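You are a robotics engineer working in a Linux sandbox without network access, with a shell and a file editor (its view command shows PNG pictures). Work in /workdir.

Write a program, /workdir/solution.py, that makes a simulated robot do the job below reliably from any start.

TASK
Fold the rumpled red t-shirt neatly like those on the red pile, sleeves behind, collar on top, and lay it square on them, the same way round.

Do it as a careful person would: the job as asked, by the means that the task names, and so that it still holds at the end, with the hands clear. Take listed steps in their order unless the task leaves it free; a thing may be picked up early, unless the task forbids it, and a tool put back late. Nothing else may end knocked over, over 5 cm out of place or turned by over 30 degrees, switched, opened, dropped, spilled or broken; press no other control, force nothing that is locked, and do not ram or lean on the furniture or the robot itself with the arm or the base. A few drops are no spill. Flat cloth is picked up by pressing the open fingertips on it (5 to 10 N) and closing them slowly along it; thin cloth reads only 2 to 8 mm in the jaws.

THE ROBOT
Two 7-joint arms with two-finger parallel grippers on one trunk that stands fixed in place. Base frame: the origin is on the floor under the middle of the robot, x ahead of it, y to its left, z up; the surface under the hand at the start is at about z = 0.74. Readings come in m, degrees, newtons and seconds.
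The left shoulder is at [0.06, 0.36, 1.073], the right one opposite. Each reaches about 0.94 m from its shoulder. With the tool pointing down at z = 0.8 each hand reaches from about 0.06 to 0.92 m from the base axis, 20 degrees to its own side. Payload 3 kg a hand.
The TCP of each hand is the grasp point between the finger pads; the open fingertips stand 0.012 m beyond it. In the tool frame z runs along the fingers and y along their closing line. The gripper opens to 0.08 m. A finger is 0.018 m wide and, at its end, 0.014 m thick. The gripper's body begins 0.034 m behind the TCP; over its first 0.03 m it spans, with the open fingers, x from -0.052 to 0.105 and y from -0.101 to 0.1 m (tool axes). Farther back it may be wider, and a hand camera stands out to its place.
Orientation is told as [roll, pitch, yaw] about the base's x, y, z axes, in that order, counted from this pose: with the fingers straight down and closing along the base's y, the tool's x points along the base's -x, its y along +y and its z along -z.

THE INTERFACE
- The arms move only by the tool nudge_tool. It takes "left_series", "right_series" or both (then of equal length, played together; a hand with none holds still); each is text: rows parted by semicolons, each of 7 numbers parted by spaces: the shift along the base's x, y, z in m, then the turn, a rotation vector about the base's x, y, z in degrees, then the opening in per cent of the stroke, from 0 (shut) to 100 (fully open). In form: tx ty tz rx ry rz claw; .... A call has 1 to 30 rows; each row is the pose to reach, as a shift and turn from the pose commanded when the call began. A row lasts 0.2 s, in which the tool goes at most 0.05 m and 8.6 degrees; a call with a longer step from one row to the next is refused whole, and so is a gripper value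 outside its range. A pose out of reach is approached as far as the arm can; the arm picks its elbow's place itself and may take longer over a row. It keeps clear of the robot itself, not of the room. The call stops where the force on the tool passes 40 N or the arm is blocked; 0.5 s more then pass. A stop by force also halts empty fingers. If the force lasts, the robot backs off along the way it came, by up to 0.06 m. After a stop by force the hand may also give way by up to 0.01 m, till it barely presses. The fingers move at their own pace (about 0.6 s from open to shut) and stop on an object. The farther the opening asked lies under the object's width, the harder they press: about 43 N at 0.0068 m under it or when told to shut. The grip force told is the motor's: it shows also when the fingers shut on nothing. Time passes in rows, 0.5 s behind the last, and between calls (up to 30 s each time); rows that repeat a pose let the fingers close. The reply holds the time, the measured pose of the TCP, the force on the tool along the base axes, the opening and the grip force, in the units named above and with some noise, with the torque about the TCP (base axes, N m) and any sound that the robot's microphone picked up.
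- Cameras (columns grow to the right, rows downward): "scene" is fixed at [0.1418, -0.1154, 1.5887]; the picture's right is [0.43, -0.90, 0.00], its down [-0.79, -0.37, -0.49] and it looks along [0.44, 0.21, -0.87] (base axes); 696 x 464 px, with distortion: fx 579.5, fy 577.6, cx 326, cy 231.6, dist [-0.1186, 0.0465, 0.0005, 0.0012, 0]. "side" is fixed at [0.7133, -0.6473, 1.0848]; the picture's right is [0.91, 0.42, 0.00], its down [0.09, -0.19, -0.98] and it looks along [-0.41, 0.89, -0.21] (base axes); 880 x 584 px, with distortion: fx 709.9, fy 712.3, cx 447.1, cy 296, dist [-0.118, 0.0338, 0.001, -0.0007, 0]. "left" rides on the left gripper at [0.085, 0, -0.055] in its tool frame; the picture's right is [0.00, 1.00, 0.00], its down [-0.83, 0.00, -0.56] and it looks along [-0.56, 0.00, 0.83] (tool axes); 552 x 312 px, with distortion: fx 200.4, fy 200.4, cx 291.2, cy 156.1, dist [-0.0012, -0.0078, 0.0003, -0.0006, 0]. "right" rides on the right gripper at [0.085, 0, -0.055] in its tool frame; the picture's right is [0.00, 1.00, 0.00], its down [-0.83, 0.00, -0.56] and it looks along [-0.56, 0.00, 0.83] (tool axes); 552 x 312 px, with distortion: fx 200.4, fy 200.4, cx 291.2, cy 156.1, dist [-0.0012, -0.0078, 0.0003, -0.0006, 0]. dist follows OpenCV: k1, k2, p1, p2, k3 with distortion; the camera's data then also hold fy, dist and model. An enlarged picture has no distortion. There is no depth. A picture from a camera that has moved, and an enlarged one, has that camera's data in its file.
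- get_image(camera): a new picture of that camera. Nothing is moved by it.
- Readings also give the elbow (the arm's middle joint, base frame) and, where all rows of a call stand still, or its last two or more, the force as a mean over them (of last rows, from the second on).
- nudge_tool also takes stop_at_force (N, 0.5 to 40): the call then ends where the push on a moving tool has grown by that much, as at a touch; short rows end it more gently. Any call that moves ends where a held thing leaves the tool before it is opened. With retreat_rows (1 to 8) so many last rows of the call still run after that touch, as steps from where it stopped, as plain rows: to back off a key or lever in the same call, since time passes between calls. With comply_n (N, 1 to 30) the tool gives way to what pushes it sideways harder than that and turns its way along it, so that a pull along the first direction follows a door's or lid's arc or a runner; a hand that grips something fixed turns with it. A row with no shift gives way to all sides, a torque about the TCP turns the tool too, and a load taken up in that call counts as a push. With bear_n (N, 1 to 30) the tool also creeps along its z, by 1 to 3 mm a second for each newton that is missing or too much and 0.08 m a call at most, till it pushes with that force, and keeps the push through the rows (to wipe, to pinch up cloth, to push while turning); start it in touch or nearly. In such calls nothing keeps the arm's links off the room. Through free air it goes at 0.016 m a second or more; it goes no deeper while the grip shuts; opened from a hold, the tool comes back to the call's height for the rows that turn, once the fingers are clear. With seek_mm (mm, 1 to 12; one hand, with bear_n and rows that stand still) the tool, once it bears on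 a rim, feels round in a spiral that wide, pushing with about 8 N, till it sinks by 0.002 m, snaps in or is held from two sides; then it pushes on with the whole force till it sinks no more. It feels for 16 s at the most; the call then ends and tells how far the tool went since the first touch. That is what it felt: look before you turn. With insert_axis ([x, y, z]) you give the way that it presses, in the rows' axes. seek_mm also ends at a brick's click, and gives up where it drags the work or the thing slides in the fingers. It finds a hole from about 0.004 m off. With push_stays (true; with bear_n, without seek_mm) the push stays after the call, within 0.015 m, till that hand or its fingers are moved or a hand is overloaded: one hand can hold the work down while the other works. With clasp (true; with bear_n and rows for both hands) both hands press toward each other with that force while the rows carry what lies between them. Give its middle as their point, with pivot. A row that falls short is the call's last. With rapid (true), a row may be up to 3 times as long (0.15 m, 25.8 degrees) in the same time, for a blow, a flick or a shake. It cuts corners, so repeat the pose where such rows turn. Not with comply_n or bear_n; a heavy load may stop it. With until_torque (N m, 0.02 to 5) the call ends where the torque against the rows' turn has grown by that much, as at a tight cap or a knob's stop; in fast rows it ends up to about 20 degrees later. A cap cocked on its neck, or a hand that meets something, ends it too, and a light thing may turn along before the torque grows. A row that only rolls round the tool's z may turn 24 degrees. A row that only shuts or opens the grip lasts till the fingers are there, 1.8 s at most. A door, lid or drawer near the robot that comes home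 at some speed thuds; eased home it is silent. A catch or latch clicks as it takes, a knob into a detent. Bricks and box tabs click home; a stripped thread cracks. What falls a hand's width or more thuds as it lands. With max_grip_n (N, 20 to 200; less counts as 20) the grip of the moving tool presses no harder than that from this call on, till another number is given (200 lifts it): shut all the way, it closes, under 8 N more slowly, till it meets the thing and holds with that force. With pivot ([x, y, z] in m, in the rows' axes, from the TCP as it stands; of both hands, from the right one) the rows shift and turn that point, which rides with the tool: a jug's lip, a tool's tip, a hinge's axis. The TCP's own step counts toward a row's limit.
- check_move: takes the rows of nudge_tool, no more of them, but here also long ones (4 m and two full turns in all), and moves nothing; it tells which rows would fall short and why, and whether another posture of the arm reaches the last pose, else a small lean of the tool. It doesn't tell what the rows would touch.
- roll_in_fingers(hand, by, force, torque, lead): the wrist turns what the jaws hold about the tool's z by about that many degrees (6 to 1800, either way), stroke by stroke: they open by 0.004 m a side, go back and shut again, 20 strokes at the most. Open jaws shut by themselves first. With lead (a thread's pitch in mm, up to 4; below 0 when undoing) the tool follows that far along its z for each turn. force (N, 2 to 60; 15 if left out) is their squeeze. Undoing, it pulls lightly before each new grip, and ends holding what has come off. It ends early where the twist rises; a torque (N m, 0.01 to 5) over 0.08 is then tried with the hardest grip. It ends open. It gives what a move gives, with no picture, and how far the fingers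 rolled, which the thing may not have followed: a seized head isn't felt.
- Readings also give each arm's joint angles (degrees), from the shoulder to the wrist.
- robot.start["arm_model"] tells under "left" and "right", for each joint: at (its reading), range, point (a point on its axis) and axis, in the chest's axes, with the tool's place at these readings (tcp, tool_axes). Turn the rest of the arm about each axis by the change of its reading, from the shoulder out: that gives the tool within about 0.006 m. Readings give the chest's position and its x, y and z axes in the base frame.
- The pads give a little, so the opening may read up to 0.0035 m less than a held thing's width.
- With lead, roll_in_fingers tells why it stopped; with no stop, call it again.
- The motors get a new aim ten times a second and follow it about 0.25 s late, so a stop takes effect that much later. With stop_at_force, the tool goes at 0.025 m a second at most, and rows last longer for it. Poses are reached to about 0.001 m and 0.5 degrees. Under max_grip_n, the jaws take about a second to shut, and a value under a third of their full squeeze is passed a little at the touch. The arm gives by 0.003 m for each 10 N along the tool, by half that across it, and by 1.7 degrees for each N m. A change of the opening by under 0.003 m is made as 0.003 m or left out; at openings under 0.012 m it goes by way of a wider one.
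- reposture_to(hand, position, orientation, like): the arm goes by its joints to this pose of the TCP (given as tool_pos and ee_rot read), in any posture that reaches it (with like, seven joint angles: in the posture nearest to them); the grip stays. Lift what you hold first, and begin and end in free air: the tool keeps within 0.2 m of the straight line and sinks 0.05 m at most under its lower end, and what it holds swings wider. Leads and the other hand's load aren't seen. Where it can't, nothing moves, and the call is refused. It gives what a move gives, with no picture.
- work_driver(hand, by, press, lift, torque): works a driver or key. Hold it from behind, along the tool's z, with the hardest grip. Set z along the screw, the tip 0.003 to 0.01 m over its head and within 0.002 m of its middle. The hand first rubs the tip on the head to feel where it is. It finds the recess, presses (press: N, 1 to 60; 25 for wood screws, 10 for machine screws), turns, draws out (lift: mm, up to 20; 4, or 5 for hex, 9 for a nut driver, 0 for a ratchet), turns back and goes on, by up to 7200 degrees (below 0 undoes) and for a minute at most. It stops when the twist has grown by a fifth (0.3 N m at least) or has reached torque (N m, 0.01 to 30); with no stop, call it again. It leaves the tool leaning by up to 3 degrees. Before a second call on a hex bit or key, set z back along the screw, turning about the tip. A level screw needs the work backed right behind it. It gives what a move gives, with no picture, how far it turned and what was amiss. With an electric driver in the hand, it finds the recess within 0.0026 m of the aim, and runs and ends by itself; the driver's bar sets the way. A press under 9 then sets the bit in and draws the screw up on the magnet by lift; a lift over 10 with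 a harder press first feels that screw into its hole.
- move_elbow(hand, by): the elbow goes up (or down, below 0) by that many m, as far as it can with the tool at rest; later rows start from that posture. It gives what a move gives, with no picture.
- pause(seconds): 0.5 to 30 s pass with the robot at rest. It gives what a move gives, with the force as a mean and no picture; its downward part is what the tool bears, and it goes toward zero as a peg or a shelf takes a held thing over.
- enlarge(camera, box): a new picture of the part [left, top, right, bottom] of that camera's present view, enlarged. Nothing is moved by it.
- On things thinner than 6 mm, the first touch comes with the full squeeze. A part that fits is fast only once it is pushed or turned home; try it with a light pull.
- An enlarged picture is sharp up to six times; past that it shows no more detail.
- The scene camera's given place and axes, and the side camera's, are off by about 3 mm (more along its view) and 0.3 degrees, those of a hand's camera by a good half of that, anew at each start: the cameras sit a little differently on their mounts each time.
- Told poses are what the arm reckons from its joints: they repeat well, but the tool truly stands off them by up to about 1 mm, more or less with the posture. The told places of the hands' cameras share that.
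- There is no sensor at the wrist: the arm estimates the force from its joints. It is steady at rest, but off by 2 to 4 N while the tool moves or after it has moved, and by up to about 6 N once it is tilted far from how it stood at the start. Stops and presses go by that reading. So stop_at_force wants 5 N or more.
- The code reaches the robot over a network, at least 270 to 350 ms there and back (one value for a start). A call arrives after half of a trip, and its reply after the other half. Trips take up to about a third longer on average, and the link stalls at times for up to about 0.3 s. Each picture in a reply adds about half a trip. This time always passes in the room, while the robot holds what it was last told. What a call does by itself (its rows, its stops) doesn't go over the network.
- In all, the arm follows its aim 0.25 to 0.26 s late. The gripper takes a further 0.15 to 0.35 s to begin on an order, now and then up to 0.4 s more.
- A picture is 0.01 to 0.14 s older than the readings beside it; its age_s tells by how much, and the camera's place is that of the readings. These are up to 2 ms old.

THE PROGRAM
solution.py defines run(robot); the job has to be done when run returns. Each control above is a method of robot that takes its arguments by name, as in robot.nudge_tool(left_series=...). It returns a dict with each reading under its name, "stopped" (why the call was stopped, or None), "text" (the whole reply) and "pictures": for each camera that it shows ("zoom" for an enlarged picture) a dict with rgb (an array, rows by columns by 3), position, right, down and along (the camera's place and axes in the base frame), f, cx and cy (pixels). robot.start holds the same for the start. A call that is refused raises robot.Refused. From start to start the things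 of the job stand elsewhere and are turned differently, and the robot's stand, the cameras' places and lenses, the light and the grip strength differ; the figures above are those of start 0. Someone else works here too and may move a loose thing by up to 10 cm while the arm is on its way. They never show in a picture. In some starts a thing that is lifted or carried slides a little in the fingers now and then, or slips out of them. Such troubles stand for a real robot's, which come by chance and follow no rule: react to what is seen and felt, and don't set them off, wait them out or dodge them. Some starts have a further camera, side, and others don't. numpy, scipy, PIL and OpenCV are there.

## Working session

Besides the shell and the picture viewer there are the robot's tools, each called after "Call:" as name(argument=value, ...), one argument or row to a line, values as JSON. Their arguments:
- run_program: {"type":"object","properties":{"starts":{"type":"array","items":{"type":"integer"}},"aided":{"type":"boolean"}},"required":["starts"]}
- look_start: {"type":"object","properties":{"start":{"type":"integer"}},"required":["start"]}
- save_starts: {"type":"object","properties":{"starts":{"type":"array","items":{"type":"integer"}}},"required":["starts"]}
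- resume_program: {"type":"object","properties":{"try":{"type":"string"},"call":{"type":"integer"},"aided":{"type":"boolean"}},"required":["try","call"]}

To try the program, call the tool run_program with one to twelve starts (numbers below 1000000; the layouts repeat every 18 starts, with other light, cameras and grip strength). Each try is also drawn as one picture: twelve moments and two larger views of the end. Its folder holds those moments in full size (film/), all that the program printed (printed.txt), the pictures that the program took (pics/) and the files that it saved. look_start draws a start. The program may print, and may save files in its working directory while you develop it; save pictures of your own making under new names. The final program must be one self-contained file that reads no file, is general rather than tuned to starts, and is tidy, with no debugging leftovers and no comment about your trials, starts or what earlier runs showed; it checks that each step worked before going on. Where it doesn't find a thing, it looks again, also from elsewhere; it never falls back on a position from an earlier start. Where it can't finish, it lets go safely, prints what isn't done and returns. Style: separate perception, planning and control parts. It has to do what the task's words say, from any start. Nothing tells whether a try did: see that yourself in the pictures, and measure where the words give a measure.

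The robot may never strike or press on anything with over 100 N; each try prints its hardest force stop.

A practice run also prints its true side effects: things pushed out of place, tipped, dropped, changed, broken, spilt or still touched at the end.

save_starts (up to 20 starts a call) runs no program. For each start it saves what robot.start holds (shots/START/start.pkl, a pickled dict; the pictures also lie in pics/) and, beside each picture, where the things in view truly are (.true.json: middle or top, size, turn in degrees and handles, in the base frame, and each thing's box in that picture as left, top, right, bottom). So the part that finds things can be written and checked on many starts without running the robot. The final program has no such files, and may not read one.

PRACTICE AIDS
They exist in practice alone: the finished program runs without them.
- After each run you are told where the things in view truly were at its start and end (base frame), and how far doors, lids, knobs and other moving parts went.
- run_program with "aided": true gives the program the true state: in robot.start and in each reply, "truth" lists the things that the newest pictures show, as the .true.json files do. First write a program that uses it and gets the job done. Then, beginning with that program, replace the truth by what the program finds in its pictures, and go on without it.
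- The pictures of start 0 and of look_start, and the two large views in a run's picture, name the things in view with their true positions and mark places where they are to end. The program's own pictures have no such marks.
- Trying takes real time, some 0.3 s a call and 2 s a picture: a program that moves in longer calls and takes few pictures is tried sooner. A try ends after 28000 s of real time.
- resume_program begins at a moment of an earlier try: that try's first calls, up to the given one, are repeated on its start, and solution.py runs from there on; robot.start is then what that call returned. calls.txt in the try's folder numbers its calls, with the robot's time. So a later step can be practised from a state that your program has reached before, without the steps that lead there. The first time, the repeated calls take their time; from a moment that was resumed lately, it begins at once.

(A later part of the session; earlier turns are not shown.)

```bash
cd /workdir && ls && wc -l src/*.py && cat src/a_head.py src/b_see.py
```

```text
bt.py
build.sh
dev
dry.py
fake.py
fk.sh
fp.py
fv.py
kin.py
last.py
lg.sh
mont.py
ortho.py
ov.py
pics
pics.py
pl.py
runs
seq.py
shots
solution.py
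src
src_026
src_029
src_033
start0
sw.py
tp1.py
tp2.py
tt.py
tv.py
util.py
view
vv.py
   70 src/a_head.py
  377 src/b_see.py
  342 src/c_plan.py
  149 src/d_ctl.py
  211 src/e_job.py
 1149 total
"""Fold a rumpled t-shirt and lay it on the pile of folded ones.

The shirt is hung up and laid out until it lies flat and face down. Its sides are then folded over its back, its
collar end over its hem, and the left hand carries the packet to the pile. A hand camera checks every step.

Lengths are in metres, angles in degrees, and places in the robot's base frame unless said otherwise.
"""
from collections import namedtuple
from contextlib import suppress
from itertools import permutations

import cv2
import numpy as np
from scipy import ndimage
from scipy.spatial import cKDTree
from scipy.spatial.transform import Rotation

TABLE_Z = 0.74
CLOTH_Z, PILE_Z = TABLE_Z + 0.005, TABLE_Z + 0.04
HANDS = ("left", "right")
SIDE = {"left": 1, "right": -1}
OTHER = {"left": "right", "right": "left"}


# ---------------------------------------------------------------------------------------------------------------------
# Geometry
# ---------------------------------------------------------------------------------------------------------------------

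def unit(angle):
    return np.array([np.cos(np.radians(angle)), np.sin(np.radians(angle))])


def heading(vector):
    return np.degrees(np.arctan2(vector[1], vector[0]))


def wrap(angle):
    return (angle + 180) % 360 - 180


def distance(a, b):
    return float(np.linalg.norm(np.subtract(a, b)))


def at(point, z):
    return np.array([point[0], point[1], z])


def sample(corners, step=0.004):
    """Evenly spaced points along a polyline."""
    corners = np.asarray(corners, float)
    along = np.r_[0, np.cumsum(np.linalg.norm(np.diff(corners, axis=0), axis=1))]
    marks = np.linspace(0, along[-1], max(2, round(along[-1] / step) + 1))
    return np.column_stack([np.interp(marks, along, column) for column in corners.T])


class Frame(namedtuple("Frame", "origin angle")):
    """A frame on the table: its first axis points along the angle, its second to the left of that."""

    @property
    def axes(self):
        return np.array([unit(self.angle), unit(self.angle + 90)])

    def world(self, local):
        return self.origin + np.asarray(local, float) @ self.axes

    def local(self, world):
        return (np.asarray(world, float) - self.origin) @ self.axes.T


# ---------------------------------------------------------------------------------------------------------------------
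# Perception
# ---------------------------------------------------------------------------------------------------------------------

# The flat shirt in its own frame: the origin lies between the two ends of the neck, the first axis points from the hem
# to the collar. Edges run anticlockwise.
LENGTH = 0.383
HALF_WIDTH = 0.143
# Where the shirt is held to hang: by the sleeves these stay spread, by the shoulders a pleat under the collar opens.
SLEEVE_HANGER, SHOULDER_HANGER = np.array([-0.058, 0.151]), np.array([-0.031, 0.107])
NECK_EDGE = [(-0.038, -0.124), (-0.013, -0.060), (0, -0.049), (-0.008, -0.028), (-0.011, 0),
             (-0.008, 0.028), (0, 0.049), (-0.013, 0.060), (-0.038, 0.124)]
TOP_EDGE = [(-0.112, -0.222), *NECK_EDGE, (-0.112, 0.222)]

# The logarithms of red, green and blue over green, in white light.
CLOTH_HUE, TABLE_HUE = np.array([0.78, 0, -0.17]), np.array([-0.09, 0, -0.24])

Edge = namedtuple("Edge", "point outward")
Corner = namedtuple("Corner", "point along inward")
Top = namedtuple("Top", "frame hanger edges")
Body = namedtuple("Body", "frame folded straight smooth")
Site = namedtuple("Site", "near far right left")


class Packet(namedtuple("Packet", "frame length width")):
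    """A folded shirt. Its frame points from the middle of the fold to the collar."""

    def corners(self, margin=0):
        """The left and right corners of the fold, then the right and left ones of the collar end."""
        low, high, out = -margin, self.length + margin, self.width / 2 + margin
        return self.frame.world([(low, out), (low, -out), (high, -out), (high, out)])

    def laid_on(self, pile):
        return self._replace(frame=Frame(pile.frame.world(((pile.length - self.length) / 2, 0)), pile.frame.angle))

    def misfit(self, pile):
        """How far its edges lie from where they belong on a pile, at worst."""
        return np.abs((self.corners() - self.laid_on(pile).corners()) @ pile.frame.axes.T).max()


def project(picture, points):
    """Pixels at which a picture shows the given points."""
    offset = points - np.asarray(picture["position"])
    depth = np.maximum(offset @ np.asarray(picture["along"]), 1e-3)
    x, y = offset @ np.asarray(picture["right"]) / depth, offset @ np.asarray(picture["down"]) / depth
    if picture.get("dist") is not None:
        k1, k2, p1, p2, k3 = picture["dist"]
        r2 = np.minimum(x * x + y * y, 3.0)
        gain = 1 + r2 * (k1 + r2 * (k2 + r2 * k3))
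        x, y = x * gain + 2 * p1 * x * y + p2 * (r2 + 2 * x * x), y * gain + p1 * (r2 + 2 * y * y) + 2 * p2 * x * y
    return np.stack([picture["cx"] + picture["f"] * x, picture["cy"] + picture.get("fy", picture["f"]) * y], axis=-1)


class TopView:
    """A level plane seen from straight above, with masks of red cloth and bare table. Rows run along x, columns
    along y. Where a picture shows neither cloth nor table, the next one fills in."""

    def __init__(self, pictures, z, low, high, cell=0.001):
        self.low, self.cell = np.asarray(low, float), cell
        x, y = np.meshgrid(*(np.arange(a, b, cell) for a, b in zip(low, high)), indexing="ij")
        plane = np.stack([x, y, np.full_like(x, z)], axis=-1)
        self.rgb = np.zeros(x.shape + (3,), np.float32)
        self.red, self.table = np.zeros(x.shape, bool), np.zeros(x.shape, bool)
        for picture in pictures:
            pixels = project(picture, plane).astype(np.float32)
            rgb = cv2.remap(np.asarray(picture["rgb"], np.float32), pixels, None, cv2.INTER_LINEAR)
            fresh = ~self.red & ~self.table & (rgb.sum(axis=2) > 0)
            rgb = self.balanced(rgb)
            red, table = self.classify(rgb)
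            self.rgb[fresh] = rgb[fresh]
            self.red |= red & fresh
            self.table |= table & fresh

    @staticmethod
    def classify(rgb):
        r, g, b = np.moveaxis(cv2.GaussianBlur(rgb, (0, 0), 1.0), -1, 0)
        red = (r > 1.45 * g) & (g - b < 0.36 * (r - b)) & (r > 20)
        table = (g > r) & (g > 1.12 * b) & (g > 20)
        return red, table

    def balanced(self, rgb):
        """Colours without the camera's cast, judged roughly by the cloth and then closely by the table."""
        chosen = ndimage.binary_opening(self.classify(rgb)[0], iterations=2)
        hue = np.log(cv2.GaussianBlur(rgb, (0, 0), 1.0) + 1)
        hue -= hue[..., 1:2].copy()
        cast = np.zeros(3)
        for usual in CLOTH_HUE, TABLE_HUE:
            if chosen.sum() > 100:
                cast = np.clip(np.median(hue[chosen], axis=0) - usual, -0.25, 0.25)
            chosen = np.all(np.abs(hue - cast - TABLE_HUE) < (0.15, 1, 0.05), axis=-1)
        return rgb * np.exp(-cast).astype(np.float32)

    def world(self, cells):
        return self.low + np.asarray(cells, float) * self.cell

    def read(self, layer, points):
        cells = np.moveaxis((np.asarray(points) - self.low) / self.cell, -1, 0)
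        return ndimage.map_coordinates(np.asarray(layer, np.float32), cells.reshape(2, -1), order=1).reshape(cells.shape[1:])

    def differs(self, other):
        """Whether cloth lies where another view of the same plane shows table, or the other way round."""
        swapped = ndimage.binary_opening(self.red & other.table | self.table & other.red, iterations=2)
        return swapped.sum() * self.cell ** 2 > 0.001

    def covered(self, polygon):
        cells = np.round((polygon - self.low) / self.cell).astype(np.int32)
        return cv2.fillPoly(np.zeros(self.red.shape, np.uint8), [cells[:, ::-1].copy()], 1) > 0

    def garments(self, without=None):
        """The large patches of red cloth, largest first, leaving out a packet if one is given."""
        pale = ~self.table & (self.rgb[..., 1] > 1.3 * np.median(self.rgb[self.red, 1] if self.red.any() else 0))
        cloth = self.red | pale & ndimage.binary_closing(self.red, iterations=round(0.006 / self.cell))
        if without:
            cloth &= ~self.covered(without.corners(0.01))
        labels, _ = ndimage.label(ndimage.binary_fill_holes(ndimage.binary_opening(cloth, iterations=2)))
        areas = np.bincount(labels.ravel()) * self.cell ** 2
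        return [Garment(self, labels == k) for k in np.argsort(-areas) if k > 0 and areas[k] > 0.012]


def table_view(pictures):
    return TopView(pictures, CLOTH_Z, (0.15, -0.7), (1.1, 0.7), 0.0025)


class Garment:
    """One patch of red cloth in a top view. Its outline runs anticlockwise."""
    STEP = 0.002

    def __init__(self, view, mask):
        self.view, self.mask = view, mask
        self.area = mask.sum() * view.cell ** 2
        self.centre = view.world(np.argwhere(mask).mean(axis=0))
        contours, _ = cv2.findContours(mask.astype(np.uint8), cv2.RETR_EXTERNAL, cv2.CHAIN_APPROX_NONE)
        ring = view.world(max(contours, key=len)[:, 0, ::-1])
        if cv2.contourArea(ring.astype(np.float32), oriented=True) < 0:
            ring = ring[::-1]
        ring = ndimage.gaussian_filter1d(ring, 1.5, axis=0, mode="wrap")
        self.outline = sample(np.vstack([ring, ring[:1]]), self.STEP)[:-1]
        tangents = self.shifted(0.006) - self.shifted(-0.006)
        self.normals = tangents[:, ::-1] * (1, -1) / np.maximum(np.linalg.norm(tangents, axis=1), 1e-6)[:, None]
        ahead, behind = self.shifted(0.016) - self.outline, self.outline - self.shifted(-0.016)
        self.turn = wrap(heading(ahead.T) - heading(behind.T))
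        self.tree = cKDTree(self.outline)

    def shifted(self, way):
        return np.roll(self.outline, -round(way / self.STEP), axis=0)

    def stretch(self, index, start, end):
        """Indices of the outline from one way to another, counted from an index."""
        first, last = sorted((round(start / self.STEP), round(end / self.STEP)))
        return (index + np.arange(first, last + 1)) % len(self.outline)

    def edge_near(self, point):
        index = self.tree.query(point)[1]
        return Edge(self.outline[index], heading(self.normals[self.stretch(index, -0.008, 0.008)].mean(axis=0)))

    def print_mask(self):
        """Where the pale print shows."""
        r, g, _ = np.moveaxis(cv2.GaussianBlur(self.view.rgb, (0, 0), 1.0), -1, 0)
        inner = ndimage.binary_erosion(self.mask, iterations=round(0.006 / self.view.cell))
        return inner & (g > 0.62 * r) & (g > 1.45 * np.median(g[inner])) & ~self.view.table

    def print_points(self):
        return self.view.world(np.argwhere(self.print_mask()))

    def print_area(self):
        return self.print_mask().sum() * self.view.cell ** 2

    def corners(self, least_turn=45):
        """Indices of the outline's sharp, convex corners."""
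        peaks = self.turn == ndimage.maximum_filter1d(self.turn, 15, mode="wrap")
        return np.flatnonzero(peaks & (self.turn > least_turn))

    def corner(self, index, sense):
        """A corner with the edge that leaves it anticlockwise (sense 1) or clockwise (sense -1)."""
        along = heading(self.shifted(0.035 * sense)[index] - self.shifted(0.006 * sense)[index])
        return Corner(self.outline[index], along, along + 90 * sense)

    def stitching(self):
        """For each point of the outline, how clearly a dark line of stitches runs beside it."""
        depths = np.arange(0.004, 0.0225, 0.001)
        shade = self.view.read(self.view.rgb[..., 0], self.outline[:, None] - self.normals[:, None] * depths[:, None])
        shade = ndimage.gaussian_filter(np.log(shade + 5), (2.0, 0.7), mode=("wrap", "nearest"))
        return (np.minimum(shade[:, :-8], shade[:, 8:]) - shade[:, 4:-4]).max(axis=1)

    def fit(self, edges, frames, keep=6):
        """Lay model edges on the outline, from several first guesses. Gives the best frame and its mean error."""
        parts = [sample(edge) for edge in edges]
        points = np.vstack(parts)
        normals = np.vstack([np.gradient(part, axis=0)[:, ::-1] * (1, -1) for part in parts])
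        normals /= np.linalg.norm(normals, axis=1)[:, None]

        def match(frame):
            placed = frame.world(points)
            gaps, index = self.tree.query(placed)
            facing = np.sum(self.normals[index] * (normals @ frame.axes), axis=1) > 0.4
            return placed, index, np.where(facing, gaps, np.maximum(gaps, 0.012))

        def error(frame):
            return float(np.minimum(match(frame)[2], 0.015).mean())

        def refine(frame):
            for scale in np.repeat([0.02, 0.01, 0.005], 4):
                placed, index, gaps = match(frame)
                normal, arm = self.normals[index], placed - frame.origin
                slopes = np.column_stack([normal, arm[:, 0] * normal[:, 1] - arm[:, 1] * normal[:, 0]])
                weighted = slopes.T / (1 + (gaps / scale) ** 2) ** 2
                offsets = np.sum((self.outline[index] - placed) * normal, axis=1)
                step = np.linalg.solve(weighted @ slopes + np.diag([0.1, 0.1, 0.001]), weighted @ offsets)
                frame = Frame(frame.origin + step[:2], wrap(frame.angle + np.degrees(step[2])))
            return frame

        best = min((refine(frame) for frame in sorted(frames, key=error)[:keep]), key=error)
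        return best, error(best)

    def gaps(self, frame, edge):
        """How far the points of a model edge lie from the outline."""
        return self.tree.query(frame.world(sample(edge)))[0]

    def chords(self, way):
        """Frames on chords of the outline that span twice a way along it, pointing outward."""
        return [Frame((a + b) / 2, heading(a - b) - 90) for a, b in zip(self.shifted(way)[::3], self.shifted(-way)[::3])]


def body_edges(out):
    """The model's edges for a shirt whose sides lie so far out from its middle."""
    edges = {side: [(-0.19, side * out[side]), (-0.37, side * out[side])][::side] for side in (1, -1)}
    edges["neck"] = [point for point in NECK_EDGE if -out[-1] < point[1] < out[1]]
    edges["hem"] = [(-LENGTH, out[1] - 0.015), (-LENGTH, 0.015 - out[-1])]
    return edges


def find_open_body(shirt):
    """A shirt that lies spread out, or None. It is straight where its edges are all in their places, and smooth where
    its sleeves and hem corners are out as well."""
    if shirt.area < 0.095:
        return None
    edges = body_edges({1: HALF_WIDTH, -1: HALF_WIDTH})
    from_hem = [Frame(hem.world((-LENGTH, 0)), hem.angle + 180) for hem in shirt.chords(HALF_WIDTH - 0.015)]
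    frame, error = shirt.fit(edges.values(), shirt.chords(0.052) + from_hem)
    along, across = frame.local(shirt.outline).T
    sleeve = min((side * across[along > -0.2]).max(initial=0) for side in (1, -1))
    if error > 0.007 or sleeve < 0.165:
        return None
    straight = sleeve > 0.175 and max(shirt.gaps(frame, edge).mean() for edge in edges.values()) < 0.009
    corner = max(shirt.gaps(frame, [(-LENGTH + 0.07, side * HALF_WIDTH), (-LENGTH, side * HALF_WIDTH)]).max()
                 for side in (1, -1))
    return Body(frame, (), straight, straight and sleeve > 0.205 and corner < 0.015)


def find_folded_body(shirt, half_width, angle):
    """A shirt that lies at its full length along about an angle, with one or both sides folded in, or None."""
    guesses = [frame for frame in shirt.chords(0.052) if abs(wrap(frame.angle - angle)) < 45]
    options = []
    for folded in [(1,), (-1,)] if shirt.area > 0.079 else [(1, -1)]:
        edges = body_edges({side: half_width if side in folded else HALF_WIDTH for side in (1, -1)})
        options.append((*shirt.fit(edges.values(), guesses), folded, edges))
    frame, error, folded, edges = min(options, key=lambda option: option[1])
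    if len(folded) == 1:
        frame, _ = shirt.fit([edge for name, edge in edges.items() if name not in folded], [frame])
    strays = max((side * frame.local(shirt.outline)[:, 1]).max() for side in folded) - half_width
    return Body(frame, folded, True, True) if error < 0.0065 and strays < 0.03 else None


def find_top(shirt):
    """The edge from one sleeve's tip over the collar to the other's, where it lies open, or None."""
    model = sample(TOP_EDGE) @ (1, 1j)
    options = []
    for first, last in permutations(shirt.corners(35), 2):
        way = (last - first) % len(shirt.outline) * shirt.STEP
        if 0.42 < way < 0.58:
            edge = shirt.outline[shirt.stretch(first, 0, way)]
            top = edge[np.linspace(0, len(edge) - 1, len(model)).astype(int)] @ (1, 1j)
            turn = np.exp(1j * np.angle(np.vdot(model - model.mean(), top - top.mean())))
            origin = top.mean() - model.mean() * turn
            frame = Frame(np.array([origin.real, origin.imag]), np.angle(turn, deg=True))
            options.append((np.abs(top - origin - model * turn).mean(), frame, edge))
    error, frame, edge = min(options, key=lambda option: option[0], default=(1, None, None))
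    if error > 0.0165 or shirt.area < 0.079:
        return None
    inset = round(distance(SLEEVE_HANGER, TOP_EDGE[-1]) / shirt.STEP)
    return Top(frame, SLEEVE_HANGER, {-1: shirt.edge_near(edge[inset]), 1: shirt.edge_near(edge[-1 - inset])})


def top_of(shirt, frame):
    """The top edge of a shirt whose frame is known."""
    hanger = SLEEVE_HANGER if shirt.gaps(frame, NECK_EDGE).mean() < 0.007 else SHOULDER_HANGER
    return Top(frame, hanger, {side: shirt.edge_near(frame.world(hanger * (1, side))) for side in (1, -1)})


def corners_of_side(shirt, frame, side):
    """The tip of the sleeve and the hem corner on one side of a shirt whose frame is known."""
    corners = shirt.corners(35)
    nearest = [min(corners, key=lambda index: distance(shirt.outline[index], frame.world((along, side * across))))
               for along, across in (TOP_EDGE[-1], (-LENGTH, HALF_WIDTH))]
    return [shirt.corner(index, side) for index in nearest]


def find_cuff_and_hem(shirt):
    """A corner of a cuff and one of the hem, each with the way in which its stitched edge leaves it, or None.

    Both are stitched stretches of the outline between two corners: a cuff is short and straight, the hem long. Where
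    they are hidden, the likeliest other corners stand in, so that hanging brings them out."""
    corners, stitched, count = shirt.corners(), np.clip(shirt.stitching() / 0.05, 0, 1), len(shirt.outline)
    if len(corners) < 3:
        corners = shirt.corners(15)
    cuffs, hems = [], []
    for first, last in zip(corners, np.roll(corners, -1)):
        way = (last - first) % count * shirt.STEP
        if way < 0.05:
            continue
        chord = distance(shirt.outline[first], shirt.outline[last])
        evidence = stitched[shirt.stretch(first, 0.01, way - 0.01)].mean()
        square = sum(min(shirt.turn[index], 80) for index in (first, last)) / 160
        ends = [(first, 1), (last, -1)]
        hems.append((way > 0.12, evidence * min(way, 0.25), ends))
        cuffs.append((way <= 0.12, 0.3 * evidence + square + 4 * chord / way - 15 * abs(chord - 0.088), ends))
    for *_, cuff_ends in sorted(cuffs, reverse=True):
        middle = np.mean([shirt.outline[index] for index, _ in cuff_ends], axis=0)
        cuff = max(cuff_ends, key=lambda end: distance(shirt.outline[end[0]], shirt.shifted(-0.04 * end[1])[end[0]]))
        for *_, hem_ends in sorted(hems, reverse=True):
            hem = min(hem_ends, key=lambda end: distance(shirt.outline[end[0]], middle))
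            if distance(shirt.outline[cuff[0]], shirt.outline[hem[0]]) > 0.15:
                return shirt.corner(*cuff), shirt.corner(*hem)
    return None


def measure_packet(garment):
    """A folded shirt that lies print up, or None."""
    ink = garment.print_points()
    if len(ink) * garment.view.cell ** 2 < 0.0004:
        return None
    centre, _, angle = cv2.minAreaRect(garment.outline.astype(np.float32))
    angle = min(angle + np.arange(0, 360, 90), key=lambda a: unit(a) @ (ink.mean(axis=0) - centre))
    frame = Frame(np.array(centre), angle)
    for _ in range(3):
        local, facing = frame.local(garment.outline), wrap(heading(garment.normals.T) - frame.angle)
        left, right, fold = (np.abs(wrap(facing - side)) < 25 for side in (90, -90, 180))
        if min(left.sum(), right.sum(), fold.sum()) < 10:
            return None
        twist = np.median(np.r_[facing[left] - 90, facing[right] + 90, wrap(facing[fold] - 180)])
        high, low, back = np.median(local[left, 1]), np.median(local[right, 1]), np.median(local[fold, 0])
        frame = Frame(frame.world((back, (high + low) / 2)), wrap(frame.angle + twist))
    return Packet(frame, frame.local(garment.outline)[:, 0].max(), high - low)


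def find_on_pile(heap, pile, garment, packet):
    """A packet, measured before as a garment on the table, where it now lies on the pile or across its edge. Its round
    print tells its place, and what it hides of the table its turn."""
    view, ink = heap.view, packet.frame.local(garment.print_points())
    hub = (ink.min(axis=0) + ink.max(axis=0)) / 2
    pale = ndimage.gaussian_filter(heap.print_mask().astype(np.float32), 1.5)
    stamp = np.zeros((401, 401), np.float32)
    stamp[tuple((np.round((ink - hub) @ pile.frame.axes / view.cell).astype(int) + 200).T)] = 1
    match = cv2.filter2D(pale, -1, stamp, borderType=cv2.BORDER_CONSTANT)
    centre = view.world(np.unravel_index(match.argmax(), match.shape))
    cover = (heap.mask & ~view.covered(pile.corners(0.003))).astype(np.float32) - view.table
    body = packet.frame.local(garment.view.world(4 * np.argwhere(garment.mask[::4, ::4])))

    def score(frame):
        return view.read(pale, frame.world(ink)).mean() + 5 * view.read(cover, frame.world(body)).mean()

    frames = [Frame(Frame(centre, angle).world(-hub), angle) for angle in pile.frame.angle + np.arange(-60, 61)]
    return packet._replace(frame=max(frames, key=score))


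def find_site(view, shirt, pile):
    """The clear part of the table round the shirt."""
    clear = view.table | ndimage.binary_dilation(shirt.mask, iterations=round(0.012 / view.cell))
    x, y = (view.low[k] + view.cell * np.arange(clear.shape[k]) for k in (0, 1))
    rows = clear[:, np.abs(y - shirt.centre[1]) < 0.25].mean(axis=1) > 0.6
    near, far = x[rows][[0, -1]]
    band = ndimage.binary_closing(clear, iterations=2)[(x > near + 0.03) & (x < near + 0.45)]
    blocked = y[band.mean(axis=0) < 0.9]
    right = max(blocked[blocked < min(shirt.centre[1], 0) - 0.1], default=-0.4)
    return Site(near, far, right, pile.outline[:, 1].min())
```

```bash
cd /workdir && cat src/c_plan.py
```

```text
# ---------------------------------------------------------------------------------------------------------------------
# Planning
# ---------------------------------------------------------------------------------------------------------------------

# A pose is an array: the place of the TCP, the yaw, the fingers' lean as a level vector, and the opening in per cent.
PLACE, HEIGHT, YAW, LEAN, OPENING = slice(0, 3), 2, 3, slice(4, 6), 6

TOUCH = 0.018           # height of the TCP from which a pinch starts to press
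BITE = 0.006            # a pinch closes this far inside the cloth's edge
TIP = 0.024             # the cloth that a pinch takes into the jaws
PINCH_OPENING, RELEASE_OPENING = 42, 45
FINGER_SPAN = 0.048     # between the fingertips' middles at that opening
CAMERA = np.array([-0.085, 0, 0.055])       # from the TCP of an upright hand with no yaw
SIDE_BY_SIDE = {"left": -90, "right": 90}   # yaws at which the hands close along x, cameras apart
ROBOT_SHOULDER = {hand: np.array([0.06, 0.36 * SIDE[hand], 1.073]) for hand in HANDS}
UPPER_ARM, FOREARM = 0.327, 0.393
LOW_REACH, HIGH_REACH, INNER_REACH = 0.85, 0.915, 0.36

# The shirt is folded with its collar near on the left, so that neither arm has to reach over the other hand.
FOLDING_ANGLES = 135, 142, 149

# A two-handed or one-handed move with cloth: where each hand pinches, its path, and the heading it leaves along.
Move = namedtuple("Move", "pinches paths onward")


def pose(point, z, yaw, opening=0, lean=(0, 0)):
    return np.array([point[0], point[1], z, yaw, lean[0], lean[1], opening], float)


def changed(start, shift=(0, 0), rise=0, opening=None):
    end = start + np.r_[shift, rise, 0, 0, 0, 0]
    if opening is not None:
        end[OPENING] = opening
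    return end


def rotation(target):
    lean_x, lean_y = target[LEAN]
    return Rotation.from_rotvec([lean_y, -lean_x, 0], degrees=True) * Rotation.from_euler("z", target[YAW], degrees=True)


def bearing(hand, point):
    return heading(point[:2] - ROBOT_SHOULDER[hand][:2])


def reach_margin(hand, target):
    """How far the arm stays from being stretched, from being folded up and from bending its wrist back; negative
    beyond these limits."""
    back = rotation(target).apply([0, 0, 1])
    flange = target[PLACE] + 0.207 * back - ROBOT_SHOULDER[hand]
    towards = np.array([-flange @ back, np.linalg.norm(np.cross(flange, back)) - 0.088])
    wrist = np.linalg.norm(towards)
    forearm = np.degrees(np.arccos(min((FOREARM ** 2 + wrist ** 2 - UPPER_ARM ** 2) / (2 * FOREARM * wrist), 1)))
    return min(0.702 - wrist, wrist - 0.245, (heading(towards) - forearm - 3) / 500)


def clears_table(target):
    """Whether the gripper's body and camera stay above the table."""
    body = rotation(target).apply([(x, y, 0.034) for x in (-0.105, 0.052) for y in (-0.1, 0.1)])
    return target[HEIGHT] + body[:, 2].min() > TABLE_Z + 0.01


def posture(hand, target):
    """Joint angles with the elbow straight above the arm, where it keeps clear of the room."""
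    direction = bearing(hand, target)
    return [-SIDE[hand] * direction, 15, 0, 120, 0, 45, SIDE[hand] * (target[YAW] - direction)]


def leaned(hand, target, toward, wish=0, least=-15, most=25):
    """The pose with its fingers leaning along a heading, as near to the wished angle as reach allows."""
    options = [pose(target, target[HEIGHT], target[YAW], target[OPENING], angle * unit(toward))
               for angle in sorted(np.arange(least, most + 1, 2.5), key=lambda a: abs(a - wish))]
    return max(options, key=lambda option: (clears_table(option), min(reach_margin(hand, option), 0)))


def reachable(hand, target, most=30):
    return leaned(hand, target, bearing(hand, target), most=most)


def in_reach(hand, target):
    return target if reach_margin(hand, target) >= 0 else reachable(hand, target)


def lifted(hand, start, rise):
    """A pose above another. Close to the shoulder it lies further out, or the elbow would swing back into the room."""
    out = max(0.42 - distance(start[:2], ROBOT_SHOULDER[hand][:2]), 0)
    return in_reach(hand, changed(start, out * unit(bearing(hand, start)), rise))


def closing_yaw(hand, point, line, near):
    """The yaw within the wrist's range at which the fingers close along a line, nearest to a given yaw."""
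    yaws = wrap(line - 90) + np.arange(-360, 361, 180)
    wrist = SIDE[hand] * (yaws - bearing(hand, point))
    return min(yaws[(wrist > -198) & (wrist < 105)], key=lambda yaw: abs(yaw - near))


def on_table(point, site):
    """The nearest point at which the fingers have the table under them."""
    return np.array([max(point[0], site.near + 0.01), point[1]])


def over_edge(top, site):
    """Whether a shoulder lies too close to the table's edge to be pinched."""
    return min(edge.point[0] for edge in top.edges.values()) < site.near + 0.005


def pinch_pose(hand, point, inward, near_yaw, wish=0, thickness=0, floor=TABLE_Z):
    """A pinch that closes along a heading, with the inner fingertip on cloth of some thickness and the outer one on
    the floor. Beyond that the hand leans only about the closing line: a positive lean lowers its camera. At the end
    of its reach it also turns the line."""
    options = []
    for turn in (0, 15, -15, 30, -30, 45, -45):
        yaw = closing_yaw(hand, point, inward + turn, near_yaw)
        upright = pose(point, floor + TOUCH + thickness, yaw, PINCH_OPENING)
        options.append(leaned(hand, upright, yaw, wish, least=-25, most=15))
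        options[-1][LEAN] += np.degrees(thickness / FINGER_SPAN) * unit(inward + turn)
    return max(options, key=lambda option: min(reach_margin(hand, option), 0))


def pair_pinches(points, lines):
    """Pinches for both hands that will be side by side once their line is turned along y. Hands that are close
    together lean apart, and one that has the other arm reaching past it leans back."""
    turn = wrap(90 - heading(points["left"] - points["right"]))
    span = distance(*points.values())
    apart, passing = 10 if span < 0.2 else 0, 40 if span < 0.27 else 52
    return {hand: pinch_pose(hand, points[hand], lines[hand], SIDE_BY_SIDE[hand] - turn,
                             15 if -SIDE[hand] * turn > passing else apart) for hand in HANDS}


def viewpoint(hand, point, height):
    """A pose from which the hand's camera looks down on a point, past the open fingers."""
    target = pose((0, 0), 0, SIDE_BY_SIDE[hand], 100, (0, 15 * SIDE[hand]))
    target[PLACE] = at(point + (0, 0.06 * SIDE[hand]), TABLE_Z + height) - rotation(target).apply(CAMERA)
    target[0] = max(target[0], 0.36)
    while reach_margin(hand, target) < 0 and target[0] > 0.36:
        target[0] -= 0.01
    return target


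def parking(hand):
    return pose((0.42, 0.32 * SIDE[hand]), 1.16, SIDE_BY_SIDE[hand], 100)


def best_frame(site, angles, footprint, reaches):
    """Where a footprint lies clear on the table with some of its points (hand, point, limit) in reach. The first of
    the angles is preferred."""
    origins = np.stack(np.meshgrid(np.arange(0.2, 0.9, 0.005), np.arange(-0.4, 0.4, 0.005)), axis=-1).reshape(-1, 2)
    options = []
    for angle in angles:
        turned = Frame(0, angle)
        low, high = origins + turned.world(footprint).min(axis=0), origins + turned.world(footprint).max(axis=0)
        clearance = np.minimum(low[:, 1] - site.right, site.left - high[:, 1])
        cost = (np.maximum(site.near + 0.015 - low[:, 0], 0) + 2 * np.maximum(0.03 - clearance, 0)
                + 0.1 * np.maximum(0.07 - clearance, 0) + 0.0003 * abs(angle - angles[0]))
        for hand, point, limit in reaches:
            way = np.linalg.norm(origins + turned.world(point) - ROBOT_SHOULDER[hand][:2], axis=1)
            cost += 3 * np.maximum(way - limit, 0) + 3 * np.maximum(INNER_REACH - way, 0) + 0.02 * way ** 4
        cost += np.maximum(0.315 - low[:, 0], 0)
        options.append((cost.min(), Frame(origins[cost.argmin()], angle)))
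    return min(options, key=lambda option: option[0])[1]


def lay_profile(drop):
    """Way gone and height over the surface for a hand that lays down what hangs from it."""
    return [(0, drop + 0.045), (0, drop + 0.005), (0.035, drop - 0.055), (drop - 0.068, 0.06), (drop + 0.01, 0.022)]


def lay_pose(hand, point, height, turn):
    return reachable(hand, pose(point, TABLE_Z + height, SIDE_BY_SIDE[hand] + turn), most=30 if height < 0.1 else 65)


def plan_side_hang(cuff, hem, site):
    """Hangs the shirt by a cuff and a hem corner and lays it out away from the robot."""
    cuff_hand = "left" if cuff.point[1] > hem.point[1] else "right"
    hem_hand, side = OTHER[cuff_hand], SIDE[cuff_hand]
    points = {cuff_hand: on_table(cuff.point + 0.011 * unit(cuff.along) + BITE * unit(cuff.inward), site),
              hem_hand: on_table(hem.point + 0.008 * unit(hem.along) + 0.009 * unit(hem.inward), site)}
    pinches = pair_pinches(points, {cuff_hand: cuff.inward, hem_hand: hem.along})
    profile = lay_profile(0.425)
    travel = profile[-1][0]
    footprint = np.array([(-0.035, 0), (0.11, 0), (0.28, 0.07), (0.47, 0.01), (0.38, -0.30), (0.11, -0.24)]) * (1, side)
    frame = best_frame(site, side * np.array([20, 10, 0]), footprint,
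                       [(cuff_hand, (0, 0), HIGH_REACH), (cuff_hand, footprint[3], LOW_REACH - 0.02),
                        (hem_hand, footprint[4], LOW_REACH - 0.02), (hem_hand, footprint[1], LOW_REACH)])
    span = min(0.288, 1.3 * distance(*points.values()))
    paths = {cuff_hand: [lay_pose(cuff_hand, frame.world((way, 0)), height, frame.angle) for way, height in profile],
             hem_hand: [lay_pose(hem_hand, frame.world((way - 0.09 * way / travel, -span * side)),
                                 height - 0.05 * (1 - way / travel), frame.angle) for way, height in profile]}
    return Move(pinches, paths, frame.angle)


def plan_shoulder_hang(top, site):
    """Hangs the shirt by its shoulders and lays it out towards the robot, where it is to be folded."""
    angle = heading(top.edges[1].point - top.edges[-1].point) - 90
    left_side = 1 if abs(wrap(angle)) < 90 else -1
    edges = {hand: top.edges[left_side * SIDE[hand]] for hand in HANDS}
    points = {hand: on_table(edge.point - BITE * unit(edge.outward), site) for hand, edge in edges.items()}
    pinches = pair_pinches(points, {hand: angle + 180 + np.clip(wrap(edge.outward - angle), -45, 45)
                                    for hand, edge in edges.items()})
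    across = min(distance(*points.values()) / 2 + 0.008, top.hanger[1])
    profile = [(way - LENGTH - 0.022, height) for way, height in lay_profile(LENGTH + top.hanger[0])]
    footprint = [(along, side * out) for side in (1, -1) for along, out in [*TOP_EDGE[-4:], (-LENGTH, HALF_WIDTH)]]
    goal = best_frame(site, FOLDING_ANGLES, footprint,
                      [("left", (-LENGTH, -across), HIGH_REACH), ("right", (-LENGTH + 0.05, -HALF_WIDTH), LOW_REACH),
                       ("left", (-0.12, 0.2), LOW_REACH), ("right", (profile[-1][0], across), LOW_REACH)])
    paths = {hand: [lay_pose(hand, goal.world((along, -SIDE[hand] * across)), height, goal.angle - 180)
                    for along, height in profile] for hand in HANDS}
    return Move(pinches, paths, goal.angle)


def arc(hand, start, point, rise):
    """Poses that carry a pinched edge over a fold to a point."""
    poses = []
    for angle in np.linspace(0, np.pi, 9)[1:]:
        step = (1 - np.cos(angle)) / 2 * (at(point, TABLE_Z + 0.026) - start[PLACE])
        poses.append(in_reach(hand, changed(start, step[:2], step[2] + rise * np.sin(angle), 0)))
    return poses


def room(point, right):
    """How far a point lies to the left of the right arm, and that direction."""
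    aside = unit(bearing("right", right) + 90)
    return (point - ROBOT_SHOULDER["right"])[:2] @ aside, aside


def give_room(left, right):
    """The left hand's pose, leaned away from the right forearm where that reaches closely past it."""
    gap, aside = room(left[PLACE] + rotation(left).apply([0, 0, 0.25]), right)
    lean = np.clip(np.degrees((0.19 - gap) / 0.25), 0, 18)
    return pose(left, left[HEIGHT], left[YAW], left[OPENING], left[LEAN] - lean * aside)


def plan_side_fold(shirt, body, width, site):
    """Folds a side over the back by its sleeve and its hem corner, for a packet of some width. The second side makes
    up for what the first came out too wide or too narrow. Where the right arm is in its way, the left hand waits."""
    frame, side = body.frame, -1 if 1 in body.folded else 1
    local = frame.local(shirt.outline) * (1, side)
    sleeve = local[(local[:, 0] > -0.17) & (local[:, 0] < -0.105)]
    corner = frame.world((-LENGTH, side * HALF_WIDTH))
    up = np.clip(0.014 + 1.5 * (distance(corner, ROBOT_SHOULDER["right"][:2]) - LOW_REACH), 0.014, 0.07)
    hem = frame.local(shirt.edge_near(frame.world((-LENGTH + up, side * (HALF_WIDTH + 0.01)))).point) * (1, side)
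    inward, pinches, paths = frame.angle - 90 * side, {}, {}
    for hand, edge, yaw, wish, line in (("left", sleeve[sleeve[:, 1].argmax()], frame.angle - 180, 15, width / 2 + 0.008),
                                        ("right", hem, frame.angle, 0, width / 2 + 0.001)):
        point = on_table(frame.world((edge - (0, BITE)) * (1, side)), site)
        along, across = frame.local(point) * (1, side) + (0, BITE)
        if body.folded:
            first_side = -local[np.abs(local[:, 0] - along) < 0.04, 1].min()
            line = np.clip(width + 0.003 - first_side, line - 0.012, line + 0.012)
        flap = max(across - line, 0.03)
        pinches[hand] = pinch_pose(hand, point, inward, yaw, wish)
        goal = frame.world((along, side * (across - 2 * flap + TIP - BITE)))
        paths[hand] = arc(hand, pinches[hand], goal, 0.72 * (flap - 0.012))
    left, right = paths["left"], paths["right"]
    if room(left[-1][PLACE], right[-1])[0] > 0.15:
        paths["left"] = [give_room(*poses) for poses in zip(left, right)]
    else:
        paths["left"] = [*np.linspace(changed(pinches["left"], opening=0), left[1], len(right) + 1)[1:], *left[2:]]
    return Move(pinches, paths, inward)


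def plan_half_fold(strip, frame, site):
    """Folds the collar end over the hem, by the shoulders. A strip whose hem is out of reach is drawn nearer first.
    The hands lean apart, and the left one is turned in to keep its forearm from the right one."""
    local = frame.local(strip.outline)
    top = local[(local[:, 0] > -0.08) & (local[:, 0] < -0.04), 1]
    draw = max(0, distance(frame.world((-0.34, -0.07)), ROBOT_SHOULDER["left"][:2]) - 0.795)
    pinches, paths = {}, {}
    for hand, turn, inset, wish in ("left", -20, 0.011, 15), ("right", 0, 0.016, 10):
        side = -SIDE[hand]
        across = side * max(np.max(side * top) - inset, 0.066)
        along = local[np.abs(local[:, 1] - across) < max(np.abs(local[:, 1] - across).min(), 0.002) + 0.001, 0].max()
        pinches[hand] = pinch_pose(hand, on_table(frame.world((along - BITE, across)), site), frame.angle + 180 + turn,
                                   SIDE_BY_SIDE[hand] + frame.angle - 180, wish, 0.004)
        drawn = changed(pinches[hand], draw * unit(frame.angle), 0.012, 0)
        paths[hand] = [drawn] + arc(hand, drawn, frame.world((draw - LENGTH - along + TIP, across + CREEP)), 0.116)
    return Move(pinches, paths, frame.angle + 180)


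# A packet drawn by a corner follows like a trailer, with its axle this far behind the hand and its collar this far
# round from the course. Its top half creeps a little towards the hand.
TRAILER, LEAD, CREEP = 0.15, 141, 0.004
# The axle's way still to go, the hand's height over the table, and how much nearer that brings the hand to the axle.
# The hand is highest where the packet's far half climbs the pile, which it would otherwise push along.
CLIMB = np.array([(0, 0.15, 0.05), (0.04, 0.145, 0.047), (0.085, 0.12, 0.035), (0.14, 0.085, 0.018),
                  (0.225, 0.075, 0.015), (0.30, 0.035, 0)])


def fold_corner(packet, pile, side):
    """The left hand's pinch at a corner of a packet's fold, and where that is to end on the pile."""
    corner = np.array((BITE, side * (packet.width / 2 - 0.015)))
    point = packet.frame.world(corner)
    on_pile = cv2.pointPolygonTest(pile.corners(0.01).astype(np.float32), tuple(point), False) > 0
    pinch = pinch_pose("left", point, packet.frame.angle, packet.frame.angle + 90 * side, thickness=0.009,
                       floor=PILE_Z if on_pile else TABLE_Z)
    return pinch, packet.laid_on(pile).frame.world(corner + (TIP - BITE, 0))


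def plan_transfer(packet, pile, site):
    """Draws the packet onto the pile by the left corner of its fold, on a curve that ends as straight as there is
    room for."""
    pinch, end = fold_corner(packet, pile, 1)
    course = pile.frame.angle + LEAD
    first, last = pinch[:2] - TRAILER * unit(packet.frame.angle + LEAD), end - TRAILER * unit(course)

    def holding(point, height, direction):
        yaw = min(pinch[YAW] + wrap(direction - LEAD - packet.frame.angle), bearing("left", point) + 105)
        return reachable("left", pose(point, TABLE_Z + height, yaw))

    share = np.linspace(0, 1, 31)[:, None]
    for run_up in np.linspace(min(0.3, 0.6 * distance(first, last)), 0.03, 12):
        bend = last - run_up * unit(course)
        track = (1 - share) ** 2 * first + 2 * share * (1 - share) * bend + share ** 2 * last
        directions = heading(((1 - share) * (bend - first) + share * (last - bend)).T)
        to_go = np.r_[np.cumsum(np.linalg.norm(np.diff(track[::-1], axis=0), axis=1))[::-1], 0]
        heights, nearer = (np.interp(to_go, CLIMB[:, 0], CLIMB[:, k]) for k in (1, 2))
        path = [holding(axle + (TRAILER - near) * unit(direction), height, direction)
                for axle, near, height, direction in zip(track, nearer, heights, directions)][2:]
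        if all(reach_margin("left", step) >= 0 and step[0] < site.far - 0.13 for step in path):
            break
    path += [holding(end - back * unit(course), height, course) for back, height in ((0.02, 0.11), (0, 0.07))]
    return Move({"left": pinch}, {"left": [changed(pinch, opening=0), *path]}, pile.frame.angle + 180)


def plan_tug(packet, pile):
    """Draws the corner of the fold that lags most to its place on the pile, or None where pulling doesn't help."""
    lags = packet.laid_on(pile).corners()[:2] - packet.corners()[:2]
    pulls = {side: lag @ unit(pile.frame.angle + side * 150) for side, lag in zip((1, -1), lags)}
    side = max(pulls, key=pulls.get)
    if pulls[side] < 0.012:
        return None
    pinch, end = fold_corner(packet, pile, side)
    goal = pose(end, PILE_Z + 0.03, pinch[YAW] + wrap(pile.frame.angle - packet.frame.angle))
    if P['over']:
        goal = changed(goal, P['over'] * unit(pile.frame.angle + side * 150))
    path = [changed(pinch, rise=0.015, opening=0), changed(goal, rise=0.015), goal]
    return Move({"left": pinch}, {"left": [in_reach("left", step) for step in path]}, pile.frame.angle + 180)


P = dict(over=0.01)
```

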